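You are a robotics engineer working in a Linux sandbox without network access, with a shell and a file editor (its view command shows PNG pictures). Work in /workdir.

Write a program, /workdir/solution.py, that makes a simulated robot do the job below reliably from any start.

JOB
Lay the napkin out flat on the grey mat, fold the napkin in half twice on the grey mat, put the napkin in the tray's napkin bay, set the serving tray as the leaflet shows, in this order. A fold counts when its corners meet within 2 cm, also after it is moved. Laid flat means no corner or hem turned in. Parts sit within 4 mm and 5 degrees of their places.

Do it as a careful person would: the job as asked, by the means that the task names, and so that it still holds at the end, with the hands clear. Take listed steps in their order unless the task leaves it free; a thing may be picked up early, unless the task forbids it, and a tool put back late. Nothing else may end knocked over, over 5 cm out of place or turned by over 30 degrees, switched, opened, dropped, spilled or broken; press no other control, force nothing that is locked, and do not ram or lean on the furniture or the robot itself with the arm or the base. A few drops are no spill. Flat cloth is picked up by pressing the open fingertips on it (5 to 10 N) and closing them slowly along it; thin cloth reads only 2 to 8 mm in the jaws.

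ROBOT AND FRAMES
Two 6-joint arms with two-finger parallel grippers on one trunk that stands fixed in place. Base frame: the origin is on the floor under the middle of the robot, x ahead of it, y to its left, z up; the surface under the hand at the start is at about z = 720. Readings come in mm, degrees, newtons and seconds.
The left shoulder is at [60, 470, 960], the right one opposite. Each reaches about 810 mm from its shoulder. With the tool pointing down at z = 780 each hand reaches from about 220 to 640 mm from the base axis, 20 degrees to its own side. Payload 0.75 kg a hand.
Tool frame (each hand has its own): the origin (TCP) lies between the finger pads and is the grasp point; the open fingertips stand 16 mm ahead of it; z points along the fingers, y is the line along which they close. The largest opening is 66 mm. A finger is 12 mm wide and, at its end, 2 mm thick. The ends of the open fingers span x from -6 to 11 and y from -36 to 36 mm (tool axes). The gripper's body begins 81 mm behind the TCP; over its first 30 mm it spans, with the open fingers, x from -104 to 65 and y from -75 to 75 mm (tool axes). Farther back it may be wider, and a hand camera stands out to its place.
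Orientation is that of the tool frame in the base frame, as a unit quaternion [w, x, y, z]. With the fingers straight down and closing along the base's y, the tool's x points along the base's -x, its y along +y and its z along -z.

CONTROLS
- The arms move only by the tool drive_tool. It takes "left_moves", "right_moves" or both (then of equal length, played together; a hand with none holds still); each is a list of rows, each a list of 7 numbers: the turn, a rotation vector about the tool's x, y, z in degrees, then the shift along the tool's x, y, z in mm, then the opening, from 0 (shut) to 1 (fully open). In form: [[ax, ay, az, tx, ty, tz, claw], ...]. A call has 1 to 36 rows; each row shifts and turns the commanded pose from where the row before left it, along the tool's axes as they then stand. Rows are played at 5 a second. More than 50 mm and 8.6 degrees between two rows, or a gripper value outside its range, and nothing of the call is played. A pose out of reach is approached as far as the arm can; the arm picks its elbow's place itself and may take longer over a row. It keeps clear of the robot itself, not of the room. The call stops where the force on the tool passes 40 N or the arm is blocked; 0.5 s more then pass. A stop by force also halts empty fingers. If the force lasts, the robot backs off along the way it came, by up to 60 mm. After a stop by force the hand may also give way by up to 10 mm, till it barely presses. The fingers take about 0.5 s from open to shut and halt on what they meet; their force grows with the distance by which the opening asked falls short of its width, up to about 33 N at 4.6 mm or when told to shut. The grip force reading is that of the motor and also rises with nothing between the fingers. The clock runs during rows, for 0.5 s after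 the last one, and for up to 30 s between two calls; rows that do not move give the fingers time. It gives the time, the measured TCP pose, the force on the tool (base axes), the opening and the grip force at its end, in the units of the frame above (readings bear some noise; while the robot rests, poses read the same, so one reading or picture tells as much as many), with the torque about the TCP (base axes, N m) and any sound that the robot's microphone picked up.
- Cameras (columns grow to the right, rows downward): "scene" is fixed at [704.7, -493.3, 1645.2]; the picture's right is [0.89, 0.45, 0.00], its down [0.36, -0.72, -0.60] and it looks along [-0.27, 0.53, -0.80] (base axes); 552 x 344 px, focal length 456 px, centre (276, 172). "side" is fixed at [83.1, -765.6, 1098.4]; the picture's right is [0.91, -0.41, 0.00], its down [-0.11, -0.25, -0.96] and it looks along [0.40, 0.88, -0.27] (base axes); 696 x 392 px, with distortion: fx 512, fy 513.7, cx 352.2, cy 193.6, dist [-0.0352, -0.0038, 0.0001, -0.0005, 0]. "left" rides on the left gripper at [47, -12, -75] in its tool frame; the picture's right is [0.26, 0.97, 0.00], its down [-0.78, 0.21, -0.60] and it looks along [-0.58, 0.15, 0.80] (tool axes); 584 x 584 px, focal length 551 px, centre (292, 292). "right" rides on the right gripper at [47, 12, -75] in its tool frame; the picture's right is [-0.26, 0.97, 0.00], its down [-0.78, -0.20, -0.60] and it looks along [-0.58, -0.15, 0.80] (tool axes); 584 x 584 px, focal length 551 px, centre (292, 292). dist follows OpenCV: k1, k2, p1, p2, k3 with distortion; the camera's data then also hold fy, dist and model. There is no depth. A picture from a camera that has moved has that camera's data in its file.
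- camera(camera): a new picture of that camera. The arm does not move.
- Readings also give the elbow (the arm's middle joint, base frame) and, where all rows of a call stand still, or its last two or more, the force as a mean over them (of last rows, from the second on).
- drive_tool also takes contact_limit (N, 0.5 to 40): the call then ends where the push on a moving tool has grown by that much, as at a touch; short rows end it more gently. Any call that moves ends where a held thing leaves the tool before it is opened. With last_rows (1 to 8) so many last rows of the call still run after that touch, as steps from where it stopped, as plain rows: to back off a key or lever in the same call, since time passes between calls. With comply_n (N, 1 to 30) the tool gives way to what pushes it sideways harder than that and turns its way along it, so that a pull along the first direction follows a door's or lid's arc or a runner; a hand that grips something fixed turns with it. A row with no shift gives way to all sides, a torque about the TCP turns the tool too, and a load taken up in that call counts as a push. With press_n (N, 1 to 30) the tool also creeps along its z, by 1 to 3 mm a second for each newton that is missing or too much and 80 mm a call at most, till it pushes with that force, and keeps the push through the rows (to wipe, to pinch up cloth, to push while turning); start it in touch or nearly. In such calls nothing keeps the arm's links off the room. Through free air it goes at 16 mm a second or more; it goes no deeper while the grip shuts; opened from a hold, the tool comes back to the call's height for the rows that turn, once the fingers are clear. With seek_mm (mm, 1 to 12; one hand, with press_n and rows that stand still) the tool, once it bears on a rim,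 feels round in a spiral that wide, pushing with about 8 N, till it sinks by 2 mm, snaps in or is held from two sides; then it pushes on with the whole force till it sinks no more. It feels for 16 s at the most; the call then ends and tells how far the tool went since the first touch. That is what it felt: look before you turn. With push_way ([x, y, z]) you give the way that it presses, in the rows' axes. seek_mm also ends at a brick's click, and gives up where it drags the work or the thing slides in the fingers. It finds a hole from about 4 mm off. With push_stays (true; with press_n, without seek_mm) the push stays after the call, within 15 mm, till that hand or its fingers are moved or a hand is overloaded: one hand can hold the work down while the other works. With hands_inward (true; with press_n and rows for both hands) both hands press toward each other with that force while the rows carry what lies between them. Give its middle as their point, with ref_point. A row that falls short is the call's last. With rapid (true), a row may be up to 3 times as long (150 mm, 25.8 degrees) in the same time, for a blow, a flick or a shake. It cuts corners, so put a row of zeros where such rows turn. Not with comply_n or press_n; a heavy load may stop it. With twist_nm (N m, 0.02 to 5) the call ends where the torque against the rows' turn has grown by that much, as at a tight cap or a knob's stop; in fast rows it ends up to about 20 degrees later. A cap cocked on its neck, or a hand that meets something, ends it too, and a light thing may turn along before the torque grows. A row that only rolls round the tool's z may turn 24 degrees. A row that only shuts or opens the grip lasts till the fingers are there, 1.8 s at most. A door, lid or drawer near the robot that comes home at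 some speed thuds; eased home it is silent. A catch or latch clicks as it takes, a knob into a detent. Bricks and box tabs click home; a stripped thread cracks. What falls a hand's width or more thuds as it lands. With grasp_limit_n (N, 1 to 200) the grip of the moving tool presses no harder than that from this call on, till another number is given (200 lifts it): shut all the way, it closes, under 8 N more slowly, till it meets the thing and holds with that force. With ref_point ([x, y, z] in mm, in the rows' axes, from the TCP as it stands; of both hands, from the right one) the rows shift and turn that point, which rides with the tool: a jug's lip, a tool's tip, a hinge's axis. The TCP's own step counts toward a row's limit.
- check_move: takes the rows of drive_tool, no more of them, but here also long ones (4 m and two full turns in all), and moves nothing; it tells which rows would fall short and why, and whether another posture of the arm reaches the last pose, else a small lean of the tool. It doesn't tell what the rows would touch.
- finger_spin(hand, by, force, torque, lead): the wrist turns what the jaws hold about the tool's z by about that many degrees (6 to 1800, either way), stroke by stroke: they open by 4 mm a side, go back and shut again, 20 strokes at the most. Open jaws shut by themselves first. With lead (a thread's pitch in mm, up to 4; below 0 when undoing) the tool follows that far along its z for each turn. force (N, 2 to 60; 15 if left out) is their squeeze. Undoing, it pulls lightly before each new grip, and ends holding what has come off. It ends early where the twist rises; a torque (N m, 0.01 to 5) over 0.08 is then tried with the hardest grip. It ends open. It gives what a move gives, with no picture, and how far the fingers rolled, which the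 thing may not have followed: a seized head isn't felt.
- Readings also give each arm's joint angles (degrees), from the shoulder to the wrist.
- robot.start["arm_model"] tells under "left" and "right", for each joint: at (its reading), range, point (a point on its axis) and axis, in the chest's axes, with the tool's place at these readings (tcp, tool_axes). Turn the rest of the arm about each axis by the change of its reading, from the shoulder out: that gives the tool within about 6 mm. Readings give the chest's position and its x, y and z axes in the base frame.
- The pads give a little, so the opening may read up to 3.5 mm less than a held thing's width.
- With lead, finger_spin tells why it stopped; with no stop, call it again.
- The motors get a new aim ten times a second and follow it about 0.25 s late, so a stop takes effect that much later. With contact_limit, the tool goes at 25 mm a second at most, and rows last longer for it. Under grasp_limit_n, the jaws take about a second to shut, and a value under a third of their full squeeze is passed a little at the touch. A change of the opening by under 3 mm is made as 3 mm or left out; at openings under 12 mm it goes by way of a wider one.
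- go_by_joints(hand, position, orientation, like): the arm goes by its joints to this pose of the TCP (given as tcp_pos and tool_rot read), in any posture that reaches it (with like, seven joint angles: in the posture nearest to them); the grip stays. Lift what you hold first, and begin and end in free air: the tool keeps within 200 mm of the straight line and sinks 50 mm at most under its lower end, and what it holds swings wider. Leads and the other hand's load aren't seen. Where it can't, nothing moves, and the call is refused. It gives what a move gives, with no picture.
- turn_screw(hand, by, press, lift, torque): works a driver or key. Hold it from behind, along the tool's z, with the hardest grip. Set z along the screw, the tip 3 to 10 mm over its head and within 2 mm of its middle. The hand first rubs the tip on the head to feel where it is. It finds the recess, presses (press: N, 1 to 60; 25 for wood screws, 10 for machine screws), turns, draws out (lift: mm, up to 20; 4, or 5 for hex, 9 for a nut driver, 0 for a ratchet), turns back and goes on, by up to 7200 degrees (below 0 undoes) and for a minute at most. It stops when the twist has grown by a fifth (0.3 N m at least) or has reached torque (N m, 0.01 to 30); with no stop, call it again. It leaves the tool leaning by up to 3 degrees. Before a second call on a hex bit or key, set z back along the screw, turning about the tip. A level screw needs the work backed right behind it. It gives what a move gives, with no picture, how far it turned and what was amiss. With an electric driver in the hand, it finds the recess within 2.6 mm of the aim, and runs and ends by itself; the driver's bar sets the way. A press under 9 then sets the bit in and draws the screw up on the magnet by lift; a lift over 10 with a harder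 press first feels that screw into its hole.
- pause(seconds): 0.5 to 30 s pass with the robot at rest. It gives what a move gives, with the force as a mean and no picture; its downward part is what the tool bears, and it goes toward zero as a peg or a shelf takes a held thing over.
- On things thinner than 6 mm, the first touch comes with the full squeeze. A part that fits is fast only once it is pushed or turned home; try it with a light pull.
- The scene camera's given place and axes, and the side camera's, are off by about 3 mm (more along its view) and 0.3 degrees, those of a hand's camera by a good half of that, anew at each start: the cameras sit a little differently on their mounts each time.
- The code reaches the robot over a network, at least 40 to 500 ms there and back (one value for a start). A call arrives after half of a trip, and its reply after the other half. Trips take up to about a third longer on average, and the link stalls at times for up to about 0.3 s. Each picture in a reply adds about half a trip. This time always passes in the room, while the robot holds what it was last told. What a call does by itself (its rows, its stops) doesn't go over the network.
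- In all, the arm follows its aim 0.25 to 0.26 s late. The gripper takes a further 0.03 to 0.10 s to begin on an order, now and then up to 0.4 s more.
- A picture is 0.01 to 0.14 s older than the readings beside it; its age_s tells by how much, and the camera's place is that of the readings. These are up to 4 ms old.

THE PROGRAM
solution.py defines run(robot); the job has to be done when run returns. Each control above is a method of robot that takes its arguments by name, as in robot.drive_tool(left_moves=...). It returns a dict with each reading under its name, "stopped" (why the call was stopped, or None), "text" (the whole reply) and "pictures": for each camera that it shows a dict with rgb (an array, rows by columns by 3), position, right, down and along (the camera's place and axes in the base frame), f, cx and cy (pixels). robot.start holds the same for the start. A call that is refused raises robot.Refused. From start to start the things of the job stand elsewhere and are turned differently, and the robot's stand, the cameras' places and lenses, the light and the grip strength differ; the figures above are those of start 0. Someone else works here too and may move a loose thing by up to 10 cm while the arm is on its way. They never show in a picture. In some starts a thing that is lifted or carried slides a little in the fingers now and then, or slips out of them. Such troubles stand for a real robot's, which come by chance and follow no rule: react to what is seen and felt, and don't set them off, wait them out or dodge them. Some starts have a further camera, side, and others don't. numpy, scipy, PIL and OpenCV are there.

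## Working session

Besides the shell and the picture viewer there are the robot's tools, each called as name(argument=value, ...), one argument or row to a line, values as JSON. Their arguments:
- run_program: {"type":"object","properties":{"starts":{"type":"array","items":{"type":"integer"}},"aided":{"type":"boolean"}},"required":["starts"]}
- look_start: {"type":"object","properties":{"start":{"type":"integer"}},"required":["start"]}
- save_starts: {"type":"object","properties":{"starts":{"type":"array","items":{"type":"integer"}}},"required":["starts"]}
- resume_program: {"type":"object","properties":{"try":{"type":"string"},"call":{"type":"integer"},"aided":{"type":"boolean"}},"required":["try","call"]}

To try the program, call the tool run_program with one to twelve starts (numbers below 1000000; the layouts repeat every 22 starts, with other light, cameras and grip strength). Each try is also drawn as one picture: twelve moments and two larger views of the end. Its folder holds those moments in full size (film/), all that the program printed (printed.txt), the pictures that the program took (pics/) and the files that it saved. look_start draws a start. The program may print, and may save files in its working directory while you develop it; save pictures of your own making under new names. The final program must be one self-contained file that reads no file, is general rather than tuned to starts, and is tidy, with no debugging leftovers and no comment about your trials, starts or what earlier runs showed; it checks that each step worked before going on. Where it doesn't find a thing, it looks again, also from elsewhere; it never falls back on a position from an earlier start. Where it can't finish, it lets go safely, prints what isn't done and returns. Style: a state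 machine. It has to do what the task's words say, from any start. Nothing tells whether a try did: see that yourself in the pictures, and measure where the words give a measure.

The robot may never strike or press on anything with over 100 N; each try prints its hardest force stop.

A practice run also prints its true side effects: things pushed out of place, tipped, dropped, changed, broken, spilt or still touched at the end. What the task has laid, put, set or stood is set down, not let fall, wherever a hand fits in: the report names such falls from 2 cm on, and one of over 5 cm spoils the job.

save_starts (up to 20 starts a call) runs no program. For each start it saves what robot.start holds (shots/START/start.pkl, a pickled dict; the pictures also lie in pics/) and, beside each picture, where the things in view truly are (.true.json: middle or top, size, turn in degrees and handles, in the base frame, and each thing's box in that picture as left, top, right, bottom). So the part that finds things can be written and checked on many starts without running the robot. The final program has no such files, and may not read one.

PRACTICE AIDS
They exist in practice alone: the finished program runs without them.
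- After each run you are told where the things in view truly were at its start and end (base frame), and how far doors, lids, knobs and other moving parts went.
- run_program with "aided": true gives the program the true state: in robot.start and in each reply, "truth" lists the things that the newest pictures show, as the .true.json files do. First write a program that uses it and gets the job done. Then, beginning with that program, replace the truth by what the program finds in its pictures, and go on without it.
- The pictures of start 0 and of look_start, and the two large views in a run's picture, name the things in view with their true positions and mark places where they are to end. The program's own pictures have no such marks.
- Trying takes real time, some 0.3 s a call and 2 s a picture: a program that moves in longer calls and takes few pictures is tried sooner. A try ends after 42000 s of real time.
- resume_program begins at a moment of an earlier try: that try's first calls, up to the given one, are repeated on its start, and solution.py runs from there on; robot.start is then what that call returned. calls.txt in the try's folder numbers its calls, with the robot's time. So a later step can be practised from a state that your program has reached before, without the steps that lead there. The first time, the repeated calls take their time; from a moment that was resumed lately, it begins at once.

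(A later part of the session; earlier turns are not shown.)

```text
            self.body.go(left, next(stops, None) or left.overlooking(self.napkin_place, 400), speed=230)
            _D.tag = 'stereo'  #D
            views.append(self.body.view(left))
        self.square = Lying(views, level + 5)
        frame = self.square.align(self.napkin_yaw)
        self.napkin_place, self.napkin_yaw = frame.middle, frame.yaw
        steps = np.arange(0, NAPKIN / 2, CELL)
        nap('square', False); rel('end', heading(frame.yaw)); log('   frame', frame.middle, frame.size, round(frame.yaw))  #D
        return frame, relief(views, frame.place(steps - frame.size[0] / 2, frame.size[1] / 2 - steps[:, None], level))

    def check_square(self):
        """Check that the halves lie flat on each other; the corner that was not held may lie turned back on top."""
        frame, heights = self.look_at_square(TABLE)
        steps = np.arange(len(heights)) * CELL
        rise = (heights - np.minimum.accumulate(np.where(steps > 24, heights, np.inf), 1))[:, steps < 110]
        raised = (rise.max(1) > 7) & (steps < 168)
        row = np.flatnonzero(~raised & (steps >= 90))[0] - 13
        if steps[row] > 64 and self.flaps < 3:
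            crest = rise[row].argmax()
            edge = np.flatnonzero(rise[row, :crest] < rise[row, crest] / 2)[-1]
            self.flap = steps[edge], steps[row], heights[row, crest] - rise[row, crest]
            log('   flap', np.array(self.flap), heights[row, 10:55].astype(int).tolist())  #D
            return "open_flap"
        log('   inside', np.percentile(heights[15:-8, 25:-8], (50, 90, 98)))  #D
        return "stow"

    def open_flap(self):
        """Take the turned corner by its hem and lay it out."""
        body, left, frame, (u, v, base) = self.body, self.left, self.square.frame, self.flap
        self.flaps += 1

        def place(u, v, height):
            return frame.place(u - frame.size[0] / 2, frame.size[1] / 2 - v, TABLE + height)

        body.nip(left, place(u + 11, v - 3, base + 3), facing(frame.yaw - 72, 0, 6), 44)
        first, last = np.array([u + 11, v - 3, base + 3, 18, 6]), np.array([np.hypot(u, v) + 0.75 * (u - 56), 24, 14, 88, -42])
        arc = np.array([10, 6, V('k', 0.36, 0.55, 0.55, 0.36) * norm((last - first)[:2]), 0, 0])
        keys = [first + (last - first) * (1 - np.cos(angle)) / 2 + arc * np.sin(angle) for angle in np.linspace(0, np.pi, 13)[1:]]
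        body.trace(left, [left.poised(place(*key[:3]), facing(frame.yaw - 90 + key[3], 0, key[4]))[:2] for key in keys])
        pic(body, left, 'opened'); log('   arc', round(arc[2]), 'end', left.tips - place(*last[:3]))  #D
        nap('laid3')  #D
        body.let_go(left, heading(frame.yaw + 90) * 25)
        return "check_square"

    def stow(self):
        """Take the folded napkin by its fold and draw it over the tray's rim into the bay, as far as the hand reaches."""
        body, left, frame, bay = self.body, self.left, self.square.frame, self.bay
        edge, way = frame.place(-frame.size[0] / 2, 0, self.level), heading(frame.yaw)
        body.scoop(left, edge + UP, way, 14)
        body.check_grip(left)
        nap('pinched3'); rel('pinched', way)  #D
        ys = np.arange(min(bay.own(edge)[1] - 60, 250), -91, -5)
        last = ys[norm((bay.place(0, ys) - left.shoulder)[:, :2]) < 672][-1]
        stops = [left.poised(at(edge - way * 10, TABLE + 55), facing(frame.yaw - 90, 0, 30))]
        stops += [left.poised(bay.place(0, y, TABLE + height), facing(bay.yaw, 0, 25))
                  for y, height in ((ys[0], 62), (135, 68), ((135 + last) / 2, 58), (last, 24))]
        body.go(left, *stops, speed=90)
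        nap('in')  #D
        body.let_go(left)
        self.napkin_place, self.napkin_yaw, self.nudges = bay.place(0, last + 85), bay.yaw + 90, 0
        return "check_bay"

    def check_bay(self):
        """Slide the napkin until it lies wholly in the bay."""
        body, bay = self.body, self.bay
        frame, heights = self.look_at_square(BAY_FLOOR)
        log('   bay margin', round(bay.margin(self.square.outline).min()), bay.own(frame.middle), round(frame.yaw - 90 - bay.yaw), np.percentile(heights[15:-8, 25:-8], (50, 90, 98)))  #D
        if bay.margin(self.square.outline).min() > 3 or self.nudges > 3:
            return "find_parts"
        way = bay.middle - frame.middle
        spot = frame.middle + unit(way) * 52 + (BAY_FLOOR + 2 - TABLE) * UP
        arm, self.nudges = self.nearest_arm(spot + way), self.nudges + 1
        body.go(body.other(arm), self.rest(body.other(arm)), speed=230)
        body.slide(arm, spot, spot + way)
        body.go(arm, self.rest(arm), speed=230)
        return "check_bay"
```

```bash
cd /workdir && cat src/d_cloth_sight.py src/c_plan.py
```

```text
# ------------------------------------------------------- seeing the napkin

NAPKIN = 372.0      # length of a hem
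CHECK = NAPKIN / 12.5   # period of its pattern


def redness(rgb):
    r, g, b = np.moveaxis(rgb / (rgb.sum(-1, keepdims=True) + 40), -1, 0)
    return r - g - 1.6 * np.abs(g - b - 0.004) - np.maximum(g - b - 0.025, 0)


def checks(red):
    """The red checks of the napkin and the pink ones that adjoin them."""
    pink = cv2.morphologyEx((red > 0.028).astype(np.uint8), cv2.MORPH_OPEN, disc(3))
    strong = cv2.morphologyEx((red > 0.085).astype(np.uint8), cv2.MORPH_OPEN, disc(3))
    _, labels = cv2.connectedComponents(pink)
    return np.isin(labels, np.unique(labels[(strong > 0) & (pink > 0)])).astype(np.uint8)


def outline_in(view, distance):
    """Where a picture shows the napkin (1), something else (0) or nothing that can be told (-1)."""
    per_mm = view.focal[0] / distance
    mask = cv2.morphologyEx(checks(redness(balanced(view))), cv2.MORPH_CLOSE, disc(24 * per_mm))
    mask = cv2.dilate(mask, disc(6 * per_mm)).astype(np.int8)
    mask[view.free() == 0] = -1
    return mask


def sample(image, pixels, outside):
    u = np.round(pixels).astype(int)
    inside = (u >= 0).all(-1) & (u < image.shape[1::-1]).all(-1)
    return np.where(inside, image[np.where(inside, u[..., 1], 0), np.where(inside, u[..., 0], 0)], outside)


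def red_stripe(view, spot, way):
    """How far that way from a spot the middle of the nearest red stripe lies."""
    steps, rows = np.arange(-44.0, 45.0), np.arange(-30.0, 31.0, 2)[:, None]
    red = view.shows(redness(balanced(view)), spot + rows[..., None] * np.cross(way, UP) + steps[:, None] * way)
    weights = np.isfinite(red) * np.cos(steps / 90 * np.pi) ** 2 * np.cos(rows / 64 * np.pi) + 1e-9
    red = np.clip(np.nan_to_num(red), 0, 0.25)
    wave = ((red - np.average(red, 1, weights, keepdims=True)) * weights).sum(0) @ np.exp(-2j * np.pi / CHECK * steps)
    return -CHECK * np.angle(wave) / (2 * np.pi)


def arch_mouth(view, spot, way):
    """The shadow under an arch in a hem that runs across that way, close by the spot."""
    points = spot + np.arange(-26.0, 17.0)[:, None, None] * way + np.arange(-28.0, 29.0)[:, None] * np.cross(way, UP)
    light = cv2.GaussianBlur(np.nan_to_num(view.shows(view.rgb[..., 0], points), nan=255), (0, 0), 3)
    log('   mouth', points.reshape(-1, 3)[light.argmin()] - spot, round(light.min() / np.median(light[0]), 2))  #D
    if light.min() > 0.8 * np.median(light[0]):
        raise Trouble("the hem did not rise")
    return points.reshape(-1, 3)[light.argmin()]


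def relief(views, points):
    """How high over a grid of points the views agree best on the pattern."""
    images, heights, misfits = [np.log(balanced(view) + 20) for view in views], np.arange(-4.0, 40), []
    with warnings.catch_warnings(action="ignore"):
        for height in heights:
            layers = np.array([view.shows(image, points + height * UP) for view, image in zip(views, images)])
            layers -= np.nanmean(layers + 0 * layers.sum(0), (1, 2), keepdims=True)
            misfits.append(cv2.GaussianBlur(np.fmin(np.sqrt(np.nanvar(layers, 0, ddof=1).sum(-1)), 0.3), (0, 0), 2))
    return ndimage.median_filter(heights[np.argmin(misfits, 0)], 5)


class Hanging:
    """The lower end of the hanging napkin, carved out by its outlines in several views."""

    def __init__(self, views, grip):
        self.views = views
        self.masks = [outline_in(view, norm(view.eye[:2] - grip[:2])) for view in views]
        span = np.arange(-170, 171, 4.0)
        grid = np.stack(np.meshgrid(grip[0] + span, grip[1] + span, np.arange(max(grip[2] - 600, TABLE + 40), grip[2] - 80, 4.0),
                                    indexing="ij"), -1)
        votes = np.array([sample(mask, view.project(grid), -1) for view, mask in zip(views, self.masks)])
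        labels, _ = ndimage.label((votes != 0).all(0) & ((votes > 0).sum(0) >= 2), np.ones((3, 3, 3)))
        sizes = np.bincount(labels.ravel(), minlength=2)[1:]
        log('   voxels', sorted(sizes)[-3:])  #D
        if sizes.max() < 200:
            raise Trouble("the napkin is not seen hanging from the hand")
        self.tip = self.lowest(grid[np.isin(labels, 1 + np.flatnonzero(sizes > 0.05 * sizes.max()))])
        # Seen edge-on, the very tip is too thin to show, so one view may miss it.
        self.tip = self.lowest(grid[(norm(grid - self.tip) < 38) & ((votes > 0).sum(0) >= 2)])
        self.sure = all(sample(mask, view.project(self.tip - 12 * UP), -1) >= 0 for view, mask in zip(views, self.masks))

    @staticmethod
    def lowest(points):
        points = points[points[:, 2] < points[:, 2].min() + 3]
        return points[np.argmin(norm(points - np.median(points, 0)))] + UP

    def section(self, height):
        """The middle of the napkin that far above its tip, and the way from there to one of its hems."""
        middle = self.tip
        for level in np.linspace(0, height, int(height / 6) + 1)[1:]:
            middle = at(middle, self.tip[2] + level)
            acrosses, middles, halves = [], [], []
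            steps = np.arange(-level * 1.5 - 15, level * 1.5 + 15)
            for view, mask in zip(self.views, self.masks):
                across = unit(np.cross(UP, middle - view.eye))
                runs, count = ndimage.label(sample(mask, view.project(middle + steps[:, None] * across), -1) > 0)
                if count:
                    run = steps[runs == runs[runs > 0][np.argmin(np.abs(steps[runs > 0]))]]
                    acrosses.append(across[:2])
                    middles.append(run.mean())
                    halves.append(max(np.ptp(run) / 2 - 3, 0))
            if len(acrosses) < 2:
                raise Trouble("the napkin's tip is not seen clearly")
            middle = middle + at(np.linalg.lstsq(acrosses, middles, rcond=None)[0], 0)
        ways = np.array([heading(a) for a in range(0, 180, 3)])
        shares = np.abs(ways[:, :2] @ np.transpose(acrosses))
        lengths = np.minimum(shares @ halves / (shares ** 2).sum(1), 1.1 * height)
        best = np.argmin(norm(shares * lengths[:, None] - halves))
        return middle, ways[best] * lengths[best]


class Lying:
    """The outline and pattern of the napkin where it lies, from views above it."""

    def __init__(self, views, level=TABLE + 1):
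        self.level, points = level, plan(level)
        images = [balanced(view) for view in views]
        self.red = mosaic(views, map(redness, images), points)
        pink, strong = (cv2.morphologyEx((self.red > least).astype(np.uint8), cv2.MORPH_OPEN, disc(3))
                        for least in (0.026, 0.085))
        pink &= cv2.dilate(strong, disc(44 / CELL))
        labels, _ = ndimage.label(cv2.morphologyEx(pink, cv2.MORPH_CLOSE, disc(34 / CELL)))
        sizes = np.bincount(labels.ravel(), minlength=2)[1:] * CELL ** 2
        if sizes.max() < 0.04 * NAPKIN ** 2:
            raise Trouble("the napkin is not seen")
        self.mask = self.with_white_checks(labels == 1 + sizes.argmax(), mosaic(views, [rgb.min(-1) for rgb in images], points))
        self.share = self.mask.sum() * CELL ** 2 / NAPKIN ** 2
        self.points = points[self.mask]
        self.outline = points[self.mask & ~ndimage.binary_erosion(self.mask)]
        self.hidden = points[self.mask & ndimage.binary_dilation(np.isnan(self.red), iterations=3)]
        middle, size, yaw = cv2.minAreaRect(self.outline[:, :2].astype(np.float32))
        self.frame = Frame(middle, wrap(yaw, 90), np.array(size if abs(wrap(yaw, 180)) < 45 else size[::-1]) + CELL)

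    @staticmethod
    def with_white_checks(mask, light):
        """Add the light patches on the border of the coloured checks, unless they reach far out as the table does."""
        gap = ndimage.distance_transform_edt(~mask) * CELL
        ring = (gap > 14) & (gap < 30) & np.isfinite(light)
        total, weight = (cv2.GaussianBlur(np.where(ring, layer, 0).astype(np.float32), (0, 0), 10 / CELL) for layer in (light, 1))
        patches, _ = ndimage.label((gap > 0) & (light * weight > 1.3 * total))
        mask = mask | ~np.isin(patches, [0, *np.unique(patches[gap > 20])])
        labels, _ = ndimage.label(cv2.morphologyEx(mask.astype(np.uint8), cv2.MORPH_OPEN, disc(3)))
        return ndimage.binary_fill_holes(labels == 1 + np.bincount(labels.ravel())[1:].argmax())

    def depth(self, spots):
        """How far inside the outline the spots lie."""
        cells = np.moveaxis(np.asarray(spots)[..., :2] - PLAN_CORNER, -1, 0) / CELL
        return ndimage.map_coordinates(ndimage.distance_transform_edt(self.mask) * CELL, cells.reshape(2, -1), order=1)

    def stripes(self, spot, yaws, reach=36.0):
        """Strength and phase, as complex numbers, of the stripes that cross each yaw round a spot."""
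        offsets, red = self.points - at(spot, self.level), np.nan_to_num(np.clip(self.red[self.mask], 0, 0.25))
        near = norm(offsets) < reach
        weights = np.cos(norm(offsets[near]) / reach * np.pi / 2)
        red = (red[near] - np.average(red[near], weights=weights)) * weights / weights.sum()
        return np.exp(-2j * np.pi / CHECK * np.array([heading(yaw) for yaw in yaws]) @ offsets[near].T) @ red

    def corner(self, outward):
        """The corner that points about that way: its place, the ways of its hems and how much is cut off it."""
        point = self.outline[np.argmax(self.outline @ heading(outward))]
        near = self.points[norm(self.points - point) < 50]
        inward = bearing(near.mean(0) - point)
        yaws = inward - 45 + np.arange(-30.0, 31.0)
        strength = np.abs(self.stripes(near.mean(0), yaws)) + np.abs(self.stripes(near.mean(0), yaws + 90))
        hems = np.array([heading(yaws[strength.argmax()] + angle) for angle in (0, 90)])
        place = at((np.min(near @ hems.T, 0) - CELL / 2) @ hems, self.level)
        return place, hems, norm(self.outline - place).min()

    def corners(self):
        """What corner() tells, for all four in the order of the frame's."""
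        return [np.array(values) for values in zip(*[self.corner(self.frame.yaw + angle) for angle in (-135, -45, 45, 135)])]

    def hem(self, outward):
        """A point for each millimetre of the hem that faces that way, from its right end on."""
        first, last = (self.corner(outward + angle)[0] for angle in (-55, 55))
        along = unit(last - first)
        out = np.cross(along, UP)
        runs, rises = (self.outline - first) @ along, (self.outline - first) @ out
        steps = np.arange(30, norm(last - first) - 25, 15)
        knots = np.array([first, *(first + along * step + out * rises[np.abs(runs - step) < 4].max() for step in steps), last])
        done = np.concatenate([[0], np.cumsum(norm(np.diff(knots, axis=0)))])
        return np.stack([np.interp(np.arange(done[-1]), done, column) for column in knots.T], -1)

    def align(self, yaw):
        """Take the side that is nearest to that yaw for the frame's x axis."""
        quarters = round((yaw - self.frame.yaw) / 90)
        self.frame = Frame(self.frame.middle, self.frame.yaw + 90 * quarters, np.roll(self.frame.size, quarters))
        return self.frame


# ------------------------------------------------------ the table from above

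CELL = 2.0
PLAN_CORNER, PLAN_CELLS = np.array([130.0, -560.0]), (390, 740)
MAT_SIZE, TRAY_SIZE = np.array([540.0, 560.0]), np.array([330.0, 270.0])
TRAY_TOP, BAY_FLOOR = TABLE + 20, TABLE + 6


def plan(level):
    """A grid of points over the table: rows run along x, columns along y."""
    cells = np.moveaxis(np.indices(PLAN_CELLS), 0, -1)
    return np.dstack([PLAN_CORNER + cells * CELL, np.full(PLAN_CELLS, level)])


def mosaic(views, images, points):
    """What most of the views show at the points."""
    with warnings.catch_warnings(action="ignore"):
        return np.nanmedian([view.shows(image, points) for view, image in zip(views, images)], 0)


def disc(size):
    size = max(int(size), 1) | 1
    return cv2.getStructuringElement(cv2.MORPH_ELLIPSE, (size, size))


def balanced(view):
    """The picture, smoothed a little and rid of its colour cast."""
    rgb = cv2.GaussianBlur(view.rgb.astype(np.float32), (0, 0), 0.9)
    pixels = rgb[view.free() > 0][::7]
    pixels = pixels[(pixels.max(1) < 245) & (pixels.min(1) > 45) & (pixels.min(1) > 0.72 * pixels.max(1))]
    cast = np.median(pixels / pixels.mean(1, keepdims=True), 0) if len(pixels) > 500 else 1.0
    return rgb / np.float32(cast)


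class Frame:
    """A rectangle on the table, or an array of them."""

    def __init__(self, middle, yaw, size):
        self.middle, self.yaw, self.size = at(middle, TABLE), yaw, np.asarray(size)

    def place(self, x, y, z=TABLE):
        x, y = np.asarray(x)[..., None], np.asarray(y)[..., None]
        return at(self.middle + heading(self.yaw) * x + heading(self.yaw + 90) * y, z)

    def own(self, points):
        return ((np.asarray(points) - self.middle) @ turn(0, 0, self.yaw))[..., :2]

    def margin(self, points):
        """How far the points lie inside the rectangle."""
        return (self.size / 2 - np.abs(self.own(points))).min(-1)

    @property
    def corners(self):
        return np.stack([self.place(*(self.size / 2 * signs)) for signs in ([-1, -1], [1, -1], [1, 1], [-1, 1])], -2)

    @property
    def outline(self):
        return np.concatenate(np.linspace(self.corners, np.roll(self.corners, 1, -2), 8, endpoint=False), -2)

    @classmethod
    def found(cls, evidence, size, yaws):
        """The rectangle of that size whose border has the most evidence inside and the least outside."""
        known = np.isfinite(evidence)
        evidence = np.where(known, evidence, np.mean(evidence[known])).astype(np.float32)
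        reach = int(norm(size) / 2 / CELL) + 8
        offsets = np.dstack([*np.indices((2 * reach + 1,) * 2) - reach, np.zeros((2 * reach + 1,) * 2)]) * CELL
        fits = []
        for yaw in yaws:
            margin = cls(np.zeros(2), yaw, size).margin(offsets)
            ring = np.clip(margin / CELL, -1, 1) * (np.abs(margin) < 10)
            scores = cv2.filter2D(evidence, -1, (2 * ring / np.abs(ring).sum()).astype(np.float32))
            scores[:int(size.min() / 2 / CELL)] = 0
            cell = np.unravel_index(scores.argmax(), scores.shape)
            fits.append((scores[cell], cls(PLAN_CORNER + CELL * np.array(cell), yaw, size)))
        return max(fits, key=lambda fit: fit[0])


def brownness(rgb):
    r, g, b = np.moveaxis(rgb, -1, 0)
    return np.clip((r - b - 2 * np.maximum(np.abs(g - (0.35 * r + 0.65 * b)) - 0.15 * (r - b), 0)) / (r + g + b + 20) / 0.13, 0, 1)


def find_tray(views):
    evidence = mosaic(views, [brownness(balanced(view)) for view in views], plan(TRAY_TOP - 4))
    _, tray = Frame.found(evidence, TRAY_SIZE, np.arange(-42, 43, 3))
    score, tray = Frame.found(evidence, TRAY_SIZE, tray.yaw + np.arange(-2, 2.1, 0.5))
    if score < 0.3:
        raise Trouble("the tray is not seen")
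    return tray


def find_mat(views):
    evidence = mosaic(views, [-np.log(balanced(view).mean(2) + 30) for view in views], plan(TABLE))
    score, mat = Frame.found(evidence, MAT_SIZE, np.arange(-6, 7, 2))
    if score < 0.1:
        raise Trouble("the mat is not seen")
    return mat
```

```bash
cd /workdir && sed -n 212,305p src/f_cloth.py
```

```text
    def lay_flat(self):
        """Hold the napkin up by two neighbouring corners and draw it down toward the robot."""
        body, left, right = self.body, self.left, self.right
        far, near = right.within_reach(min(645, self.mat.middle[0] + 150), 768), right.within_reach(312, 686)
        back = unit(at(far - near, 0))
        across = np.cross(UP, back)

        def pair(p, lean, roll, drop=0.0):
            return left.aim(p + across * 335 - drop * UP, 0, bearing(-across)), right.rolled(p, lean, roll)

        high = pair(far + 400 * UP, 70, -165)
        body.go_both([left.aim((520, 450, 1080), 0, -100), high[0]], [right.rolled((500, 120, 1100), 70, -130), high[1]], speed=170)
        body.wait(1.5)
        nap('curtain')  #D
        body.go_both(*zip(pair(far - back * 22 + 370 * UP, 70, -165), pair((far + near) / 2 + 200 * UP, 60, -160),
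                          pair(near + back * 52 + 72 * UP, 48, -150, 15), pair(near + 42 * UP, 40, -150, 2)), speed=150)
        nap('laid')  #D
        if not left.holds or not right.holds:
            raise Trouble("the napkin slipped from a hand")
        body.grip(right, 30, 2)
        body.go(right, (right.place - right.pose[1][:, 2] * 90 - back * 20, None, None))
        body.smooth_out(left, back * 14)
        body.go(right, self.rest(right), speed=230)
        self.napkin_place = near + (back + across) * NAPKIN / 2
        return "spread"

    def clearance(self, outline):
        """How far an outline keeps inside the mat and off the tray."""
        return np.minimum(self.mat.margin(outline), -self.tray.margin(outline)).min(-1)

    def pressable(self, spots):
        return (self.tray.margin(spots) < -45) & (norm((spots - self.left.shoulder)[..., :2]) < 640) & (spots[..., 0] > 235)

    def shift(self, napkin, size, cost):
        """Slide the napkin by that spot and way which bring it to the frame of least cost; it turns as it trails the fingers."""
        frame = napkin.frame
        spots = napkin.points[np.abs(napkin.depth(napkin.points) - 32) < CELL]
        spots = spots[self.pressable(spots)]
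        if not len(spots):
            raise Trouble("the napkin cannot be slid from where it lies")
        spots = spots[np.unique(bearing(spots - frame.middle) // 9, return_index=True)[1], None, None]
        lever, lead = norm(spots - frame.middle), bearing(spots - frame.middle)
        skew, run = np.arange(-56.0, 57, 4)[:, None], np.arange(20.0, 330, 8)
        trail = lever + frame.size @ frame.size / 12 / lever
        turned = skew - 2 * np.degrees(np.arctan(np.tan(np.radians(skew) / 2) * np.exp(-run / trail)))
        goals = spots + heading(lead + skew) * run[:, None]
        ends = Frame(goals - heading(lead + turned) * lever[..., None], frame.yaw + turned, size)
        costs = cost(ends) + 0.02 * run + 0.006 * skew ** 2 + 1e4 * ~self.pressable(goals)
        best = np.unravel_index(costs.argmin(), costs.shape)
        log('   shift', spots[best[0], 0, 0], goals[best], 'skew', skew[best[1]], 'to', ends.middle[best], round(ends.yaw[best]))  #D
        self.body.slide(self.left, spots[best[0], 0, 0], goals[best], turned[best])
        self.napkin_place, self.napkin_yaw = ends.middle[best], ends.yaw[best]

    def pull(self, napkin, way, moved=0.0):
        """Slide the napkin straight that way by its leading edge."""
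        way, middle = at(way, 0), napkin.points.mean(0) + moved
        spots = napkin.points[napkin.depth(napkin.points) > 30] + moved
        spots = spots[self.pressable(spots) & self.pressable(spots + way)]
        if not len(spots):
            raise Trouble("the napkin cannot be slid from where it lies")
        spot = spots[np.argmax((spots - middle) @ way - 2 * norm(np.cross(spots - middle, way)))]
        log('   pull', spot, way)  #D
        self.body.slide(self.left, spot, spot + way)
        self.napkin_place = napkin.frame.middle + moved + way

    def flat_cost(self, frame):
        """The open napkin should lie clear on the mat, and close to the right arm."""
        return 0.07 * norm(frame.middle - self.right.shoulder) - np.minimum(self.clearance(frame.outline), 24) \
            + np.maximum(240 - frame.corners[..., 0].min(-1), 0)

    def turn_out(self, corner, out, cut):
        """Lift a corner that lies tucked under, and set it down tip first."""
        body, left = self.body, self.left
        spot = corner - out * (2 * cut + 14)
        R = left.standing(spot, left.handy(spot, bearing(out)))
        body.pinch(left, spot, R, 50, within=4)
        body.go(left, left.poised(spot + out * 20 + 45 * UP, turn(np.cross(out, UP) * 25) @ R), speed=100)
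        nap('ear'); pic(body, left, 'ear')  #D
        body.go(left, left.poised(spot + out * 12 + 24 * UP, R), speed=100)
        body.smooth_out(left, -out * 20)

    def spread(self):
        """Slide the napkin onto the mat and work out its ripples and turned corners."""
        tugs = stretches = 0
        ears = np.zeros(4, int)
        for _ in range(16):
            napkin = self.look_down(self.napkin_place, wide=True)
            if napkin.share < (0.84 if tugs else 0.7):
                raise Trouble("the napkin does not lie open")
            if self.clearance(napkin.outline) < 6:
                self.shift(napkin, (NAPKIN, NAPKIN), self.flat_cost)
                continue
            corners, hems, cuts = napkin.corners()
```

```bash
cd /workdir && sed -n 330,675p src/a_core.py
```

```text
class View:
    """A picture with its camera; a hand camera's place follows the arm's calibration."""

    def __init__(self, name, picture, arm=None):
        self.name, self.arm, self.rgb = name, arm, np.asarray(picture["rgb"])
        self.focal = np.array([picture["f"], picture.get("fy", picture["f"])])
        self.centre = np.array([picture["cx"], picture["cy"]])
        self.bulge = np.array(picture.get("dist", [0.0, 0.0]))[:2]
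        u, _, v = np.linalg.svd(np.array([picture["right"], picture["down"], picture["along"]]).T)
        self.given = (np.array(picture["position"], float), u @ v)
        self.joints = arm.joints if arm else None
        self.width = arm.width if arm else None
        self.locate()

    def located(self, offsets, mount):
        p, R = self.given
        shift, change = self.arm.error(self.joints, offsets)
        return shift + change @ (p + R @ mount[3:]), change @ R @ turn(mount[:3])

    def locate(self):
        self.eye, self.axes = self.located(self.arm.offsets, self.arm.mount) if self.arm else self.given

    def project(self, points):
        """Pixel indices of points; those behind the camera land far outside."""
        c = (np.asarray(points, float) - self.eye) @ self.axes
        x = np.where(c[..., 2:] > 1, c[..., :2] / np.maximum(c[..., 2:], 1), 50.0)
        r2 = np.minimum((x ** 2).sum(-1, keepdims=True), 1.5)
        return x * (1 + self.bulge[0] * r2 + self.bulge[1] * r2 ** 2) * self.focal + self.centre - 0.5

    def own_rays(self, pixels):
        x = seen = (np.asarray(pixels, float) + 0.5 - self.centre) / self.focal
        for _ in range(4):
            r2 = (x ** 2).sum(-1, keepdims=True)
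            x = seen / (1 + self.bulge[0] * r2 + self.bulge[1] * r2 ** 2)
        return unit(np.concatenate([x, np.ones_like(x[..., :1])], -1))

    def on_level(self, pixels, z):
        rays = self.own_rays(pixels) @ self.axes.T
        return self.eye + rays * ((z - self.eye[2]) / np.minimum(rays[..., 2:], -1e-3))

    def shows(self, image, points):
        """What an image of this view holds at a grid of points; NaN where they are not seen."""
        image = image.astype(np.float32)
        image[self.free() == 0] = np.nan
        return cv2.remap(image, self.project(points).astype(np.float32), None, cv2.INTER_LINEAR,
                         borderValue=(np.nan,) * 3)

    def free(self):
        """The part of the picture that the open fingers leave free."""
        mask = np.ones(self.rgb.shape[:2], np.uint8)
        if self.arm:
            for shape in FINGER_SHAPES:
                cv2.fillPoly(mask, [np.array(shape)], 0)
            mask = cv2.erode(mask if self.name == "left" else mask[:, ::-1].copy(), np.ones((11, 11), np.uint8))
        return mask


# ------------------------------------------------------------------ motion

class Body:
    """Both arms and the cameras, moved in true poses."""

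    ROW_MM, ROW_DEGREES, ROWS = 46.0, 7.9, 36

    def __init__(self, robot):
        self.robot = robot
        self.left, self.right = Arm("left", robot.start), Arm("right", robot.start)
        self.arms = (self.left, self.right)

    def other(self, arm):
        return self.right if arm is self.left else self.left

    def take(self, reply):
        for arm in self.arms:
            arm.read(reply)
        return reply

    def view(self, camera):
        arm = camera if isinstance(camera, Arm) else None
        name = arm.name if arm else camera
        return View(name, self.robot.camera(camera=name)["pictures"][name], arm)

    def wait(self, seconds):
        self.take(self.robot.pause(seconds=seconds))

    def drive(self, aims, **options):
        """Play rows through the aims, {arm: [(place, axes, opening), ...]} as the motors read them.

        Returns why they were cut short, or None.
        """
        count = len(next(iter(aims.values())))
        for first in range(0, count, self.ROWS):
            moves = {arm.name + "_moves": [arm.row(*pose) for pose in poses[first:first + self.ROWS]] for arm, poses in aims.items()}
            reply = self.take(self.robot.drive_tool(**moves, **options))
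            stopped = reply["stopped"] or next((key for key in reply if "out of reach" in key), None)
            if stopped:
                for arm in aims:
                    arm.command, arm.slack = arm.read_pose, np.zeros(6)
                return stopped
        return None

    def follow(self, curves, speed=200.0, **options):
        """Move along curves, {arm: t -> (joint angles, opening)} with t from 0 to 1, at up to speed mm/s."""
        gaps = {}
        for arm, curve in curves.items():
            p, R = arm.chain(curve(0)[0] - arm.offsets)[:2]
            gaps[arm] = arm.command[0] - p, turn_vector(arm.command[1] @ R.T)

        def aims_at(arm, times):
            for t in times:
                q, opening = curves[arm](t)
                p, R = arm.chain(q - arm.offsets)[:2]
                left = max(0.0, 1 - 4 * t)
                yield p + gaps[arm][0] * left, turn(gaps[arm][1] * left) @ R, opening

        fine = np.linspace(0, 1, 61)
        effort = np.zeros(len(fine) - 1)
        for arm, curve in curves.items():
            poses = list(aims_at(arm, fine))
            effort = np.maximum(effort, np.abs(np.diff([curve(t)[0] for t in fine], axis=0)).max(1) / 14)
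            effort = np.maximum(effort, [max(norm(b[0] - a[0]) / min(speed / 5, self.ROW_MM),
                                             norm(turn_vector(a[1].T @ b[1])) / self.ROW_DEGREES)
                                         for a, b in zip(poses, poses[1:])])
        done = np.concatenate([[0], np.cumsum(effort + 1e-6)])
        ramp = 2 if done[-1] > 2 else 0
        for count in range(int(np.ceil(done[-1])) + ramp, 400):
            steps = np.minimum(np.minimum(np.arange(count) + 1, count - np.arange(count)), ramp + 1)
            times = np.interp(np.cumsum(steps) / steps.sum() * done[-1], done, fine)
            aims = {arm: list(aims_at(arm, times)) for arm in curves}
            if all(norm(b[0] - a[0]) < 49.5 and norm(turn_vector(a[1].T @ b[1])) < 8.5
                   for arm, poses in aims.items() for a, b in zip([arm.command] + poses, poses)):
                return self.drive(aims, **options)
        raise Trouble("no smooth way was found for the arm")

    def route(self, arm, *stops):
        """A curve from here through stops (place, axes, opening); None keeps a value."""
        joints, openings = [arm.joints + arm.offsets], [arm.opening]
        for p, R, opening in stops:
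            if R is None:
                R = arm.nearest_attitude(p, *arm.stance(*arm.chain(joints[-1])[:2]))
            joints += list(arm.line(joints[-1], p, R)[1:])
            openings.append(openings[-1] if opening is None else opening)
        table = np.column_stack([joints, np.interp(np.linspace(0, 1, len(joints)), np.linspace(0, 1, len(openings)), openings)])

        def curve(t):
            row = np.array([np.interp(t, np.linspace(0, 1, len(table)), column) for column in table.T])
            return row[:6], row[6]
        return curve

    def move(self, stops, **options):
        """Take arms through their stops, {arm: [stop, ...]}; a way that falls short is taken up again."""
        for _ in range(3):
            stopped = self.follow({arm: self.route(arm, *way) for arm, way in stops.items()}, **options)
            if not stopped:
                return
            if "out of reach" not in stopped:
                raise Trouble(stopped)
            stops = {arm: way[-1:] for arm, way in stops.items()}
        raise Trouble("an arm did not get where it was sent")

    def go(self, arm, *stops, **options):
        self.move({arm: stops}, **options)

    def go_both(self, left_stops, right_stops, **options):
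        self.move({self.left: left_stops, self.right: right_stops}, **options)

    def grip(self, arm, opening, rows=1, **options):
        return self.drive({arm: [(*arm.command, w) for w in np.linspace(arm.opening, opening, rows + 1)[1:]]},
                          **options)

    def play_joints(self, arm, aims):
        """Send the motors through (joint angles, opening), in as many rows as that takes."""
        poses = [(*arm.command, arm.opening)]
        for q, opening in aims:
            (last_p, last_R, last_opening), (p, R) = poses[-1], arm.chain(q - arm.offsets)[:2]
            twist = turn_vector(R @ last_R.T)
            for share in np.linspace(0, 1, 2 + int(max(norm(p - last_p) / self.ROW_MM, norm(twist) / self.ROW_DEGREES)))[1:]:
                poses.append((last_p + (p - last_p) * share, turn(twist * share) @ last_R, last_opening + (opening - last_opening) * share))
        return self.drive({arm: poses[1:]})

    def feel_friction(self, arm):
        """Come to the present posture from either side, to learn how far friction holds the shoulder and the elbow back."""
        q, lags = arm.posture(*arm.command) + arm.offsets, []
        for way in (1, -1):
            self.play_joints(arm, [(q - way * step, arm.opening) for step in (2, 4, 4, 3, 2, 1.2, 0.5, 0)])
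            arm.gauge()
            lags.append(arm.lag)
        log('   friction', arm.name, np.round((lags[0] - lags[1]) / 2 / arm.play(q), 2).tolist(), np.round((lags[0] + lags[1]) / 2, 2).tolist())  #D
        arm.friction[1:3] *= np.clip((lags[0] - lags[1]) / 2 / arm.play(q), 0.3, 2)[1:3]

    def trace(self, arm, poses, newtons=0.0):
        """Take a free hand exactly through poses (place, axes): each joint is sent ahead by its play, the way it turns."""
        arm.gauge()
        last, pulled, aims = arm.solve(*arm.pose, arm.joints), arm.slack, []
        play = arm.play(last)
        sag = arm.lag - play * pulled
        for p, R in poses:
            q = arm.posture(p, R)
            moved = np.abs(q - last) > 0.12
            pulled, last = np.where(moved, np.sign(q - last), pulled), np.where(moved, q, last)
            arm.lag = sag + play * pulled
            aims.append((q + arm.yielding(q, newtons) + arm.lag, arm.opening))
        return self.play_joints(arm, aims)

    def settle(self, arm, p, R=None, within=1.5, tries=3):
        """Work off what the soft joints lag behind a pose."""
        for _ in range(tries):
            here, axes = arm.pose
            twist = np.zeros(3) if R is None else turn_vector(R @ axes.T)
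            if norm(p - here) < within and norm(twist) < within / 2:
                break
            step = (p - here) * min(1.0, 20 / max(norm(p - here), 1e-6))
            if self.drive({arm: [(arm.command[0] + step, turn(np.clip(twist, -3, 3)) @ arm.command[1], arm.opening)]}):
                break

    def bear(self, arm, poses, newtons):
        """Press the fingertips down through poses (place of the tips, axes, opening)."""
        postures = [(arm.posture(tips - R[:, 2] * TIP, R), opening) for tips, R, opening in poses]
        return self.play_joints(arm, [(q + arm.yielding(q, newtons) + arm.lag, opening) for q, opening in postures])

    def touch(self, arm, spot, R, opening, within=2.0):
        """Set the fingertips down on a spot; returns the spot at the height at which they met it."""
        over, miss = spot - R[:, 2] * TIP, np.zeros(3)
        self.go(arm, (over + 50 * UP, R, opening), (over + 20 * UP, R, opening), speed=160)
        for tries_left in (2, 1, 0):
            for height in (14, 7):
                self.settle(arm, over + height * UP - miss, R, within=1.0, tries=1)
            if arm.tips[2] > spot[2] + 11:
                self.settle(arm, over + 7 * UP - miss, R, within=1.0, tries=1)
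            arm.gauge()
            self.bear(arm, [(spot - miss + UP * z, R, opening) for z in (3, 0, 0)], 2)
            for _ in range(4):
                height = arm.tips[2]
                self.bear(arm, [(at(spot - miss, height), R, opening)], 4)
                if height - arm.tips[2] < 1.2:
                    break
            off = at(arm.tips - spot, 0)
            if not tries_left or abs(off @ R[:, 1]) < within and norm(off) < 2.5 * within:
                return at(spot - miss, arm.tips[2])
            miss = miss + 0.6 * off
            self.go(arm, (over + 30 * UP, R, opening))

    def hover(self, arm, p, R, opening=None):
        """Bring the free hand exactly to a pose from above, so that its joints are ready to go on downward."""
        self.go(arm, (p + 26 * UP, R, opening), speed=110)
        for rises in ((18, 12), (5, 0)):
            ceiling = max(arm.place[2] - 2, p[2] - 3)
            self.trace(arm, [(at(p, min(p[2] + rise, ceiling)), R) for rise in rises])
            log('      hover', round(ceiling + 2 - p[2]), arm.place - p)  #D

    def lower(self, arm, poses):
        """Lower what the hand holds exactly along poses (place, axes), pressing lightly on what it meets."""
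        first, R = poses[0]
        self.hover(arm, first + 9 * UP, R)
        log('      over', arm.place - first - 9 * UP)  #D
        self.trace(arm, [(first + rise * UP, R) for rise in (5, 2.5)] + poses, 1.5)
        log('      down', arm.place - poses[-1][0], arm.force)  #D

    def push(self, arm, pushes, enough=np.inf):
        """Push straight down with growing force, or until the hand has sunk far enough, and ease off."""
        tips, R, most = arm.tips, arm.pose[1], max(arm.strength(*arm.pose), 8)
        for newtons in pushes:
            self.bear(arm, [(at(tips, arm.tips[2] - 1), R, arm.opening)] * 2, min(newtons, most))
            log('      push', min(newtons, most), arm.tips - tips, arm.force)  #D
            if newtons >= most or norm(arm.force) > 28 or newtons > 12 and tips[2] - arm.tips[2] > enough:
                break
        self.bear(arm, [(at(tips, arm.tips[2]), R, arm.opening)], 0)

    def pinch(self, arm, spot, R, opening, newtons=5.0, within=2.0):
        """Gather flat cloth between the fingertips."""
        spot = self.touch(arm, spot, R, opening, within)
        widths = [opening, *np.linspace(opening, 0, 2 + int(opening / 5))]
        for _ in range(3):
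            if not self.bear(arm, [(spot, R, width) for width in widths], newtons):
                break
            widths = np.linspace(arm.width, 0, 2 + int(arm.width / 5))
        log('   pinch', spot, 'tips', arm.tips - spot, 'w', arm.width, 'F', arm.force)  #D
        self.check_grip(arm)

    def check_grip(self, arm, least=0.3, back=(0, 0, 0)):
        if arm.width < least:
            self.let_go(arm, back)
            raise Trouble("the fingers did not get hold of the cloth")

    def nip(self, arm, spot, R, opening):
        """Close the fingertips on a spot without pressing down, so that they take only what stands higher."""
        p = spot - R[:, 2] * TIP
        self.go(arm, (p + 75 * UP, R, opening), speed=180)
        self.hover(arm, p + 16 * UP, R)
        self.trace(arm, [(p + rise * UP, R) for rise in (10, 5, 2, 0)])
        pic(self, arm, 'nip'); log('   toe', arm.place - p)  #D
        self.grip(arm, 0, 5)
        log('   nip w', arm.width)  #D
        self.check_grip(arm)

    def arch(self, arm, spot, R):
        """Push cloth up into an arch between the fingertips and leave it standing; returns the height of its foot."""
        spot = self.touch(arm, spot, R, JAW, within=3)
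        self.bear(arm, [(spot, R, width) for width in [JAW, *np.arange(JAW, V('aw', 36, 24) - 1, -3)]], 12)
        self.bear(arm, [(spot + UP * rise, R, arm.opening) for rise in (6, 12, 12)], 0)
        return spot[2]

    def scoop(self, arm, edge, way, depth):
        """Slip the lower of the slanted fingers that way under a raised edge, and close on it."""
        R, gape = facing(bearing(way) - 90, 0, 45), 54
        p = edge + unit(way + UP) * gape / 2 - R[:, 2] * TIP
        self.go(arm, (p - way * 10 + 70 * UP, R, gape), speed=180)
        self.hover(arm, p - way * 10 + 14 * UP, R)
        self.trace(arm, [(p - way * 8 + rise * UP, R) for rise in (8, 3, 1)])
        self.trace(arm, [(p + way * run, R) for run in np.linspace(-6, depth, 5)])
        pic(self, arm, 'scoop'); log('   toe', arm.place - p)  #D
        self.grip(arm, 0, 4)
        log('   scoop w', arm.width)  #D

    def wipe(self, arm, spot, way):
        """Pin cloth on a spot with one fingertip, and sweep the other that way, close over it."""
        R = turn(np.cross(way, UP) * 5) @ arm.standing(spot, arm.handy(spot, bearing(way) + 90))
        line = R[:, 1] * np.sign(R[:, 1] @ way)
        spot = self.touch(arm, spot + line * 7, R, 14, within=4) - line * 7
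        self.bear(arm, [(spot + line * width / 2, R, width) for width in np.linspace(14, JAW, 8)], 3)
        self.go(arm, (arm.place + 70 * UP, None, None))

    def slide(self, arm, spot, goal, turned=0.0):
        """Press the open fingertips on cloth and take it along to the goal, turning with it."""
        yaw = arm.azimuth((spot + goal) / 2)
        first, last = arm.standing(spot, yaw - turned / 2), arm.standing(goal, yaw + turned / 2)
        way, spot = at(goal - spot, 0), self.touch(arm, spot, first, 40, within=6)
        self.bear(arm, [(spot + way * t, turn(turn_vector(last @ first.T) * t) @ first, 40)
                        for t in ease(np.linspace(0, 1, 4 + int(norm(way) / 18)))], 6)
        self.go(arm, (arm.place + 60 * UP, None, None))

    def smooth_out(self, arm, way):
        """Set pinched cloth down that way on, and stroke it flat with the opening fingers."""
        tips, R = arm.tips, arm.pose[1]
        spot, arm.lag = at(tips + way, TABLE), np.zeros(6)
        self.go(arm, (spot - way * 0.4 + 12 * UP - R[:, 2] * TIP, R, None), speed=80)
        self.bear(arm, [(spot, R, 0)], 1)
        self.bear(arm, [(spot, R, opening) for opening in (0, 14, 28, 42)], 3)
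        self.go(arm, (arm.place + 90 * UP, None, None))

    def let_go(self, arm, back=(0, 0, 0)):
        """Open a little, so that the fingers take no cloth along, and rise."""
        self.grip(arm, 24, 2)
        self.go(arm, (arm.place + back + 20 * UP, None, None), (arm.place + back + 90 * UP, None, JAW), speed=140)
```

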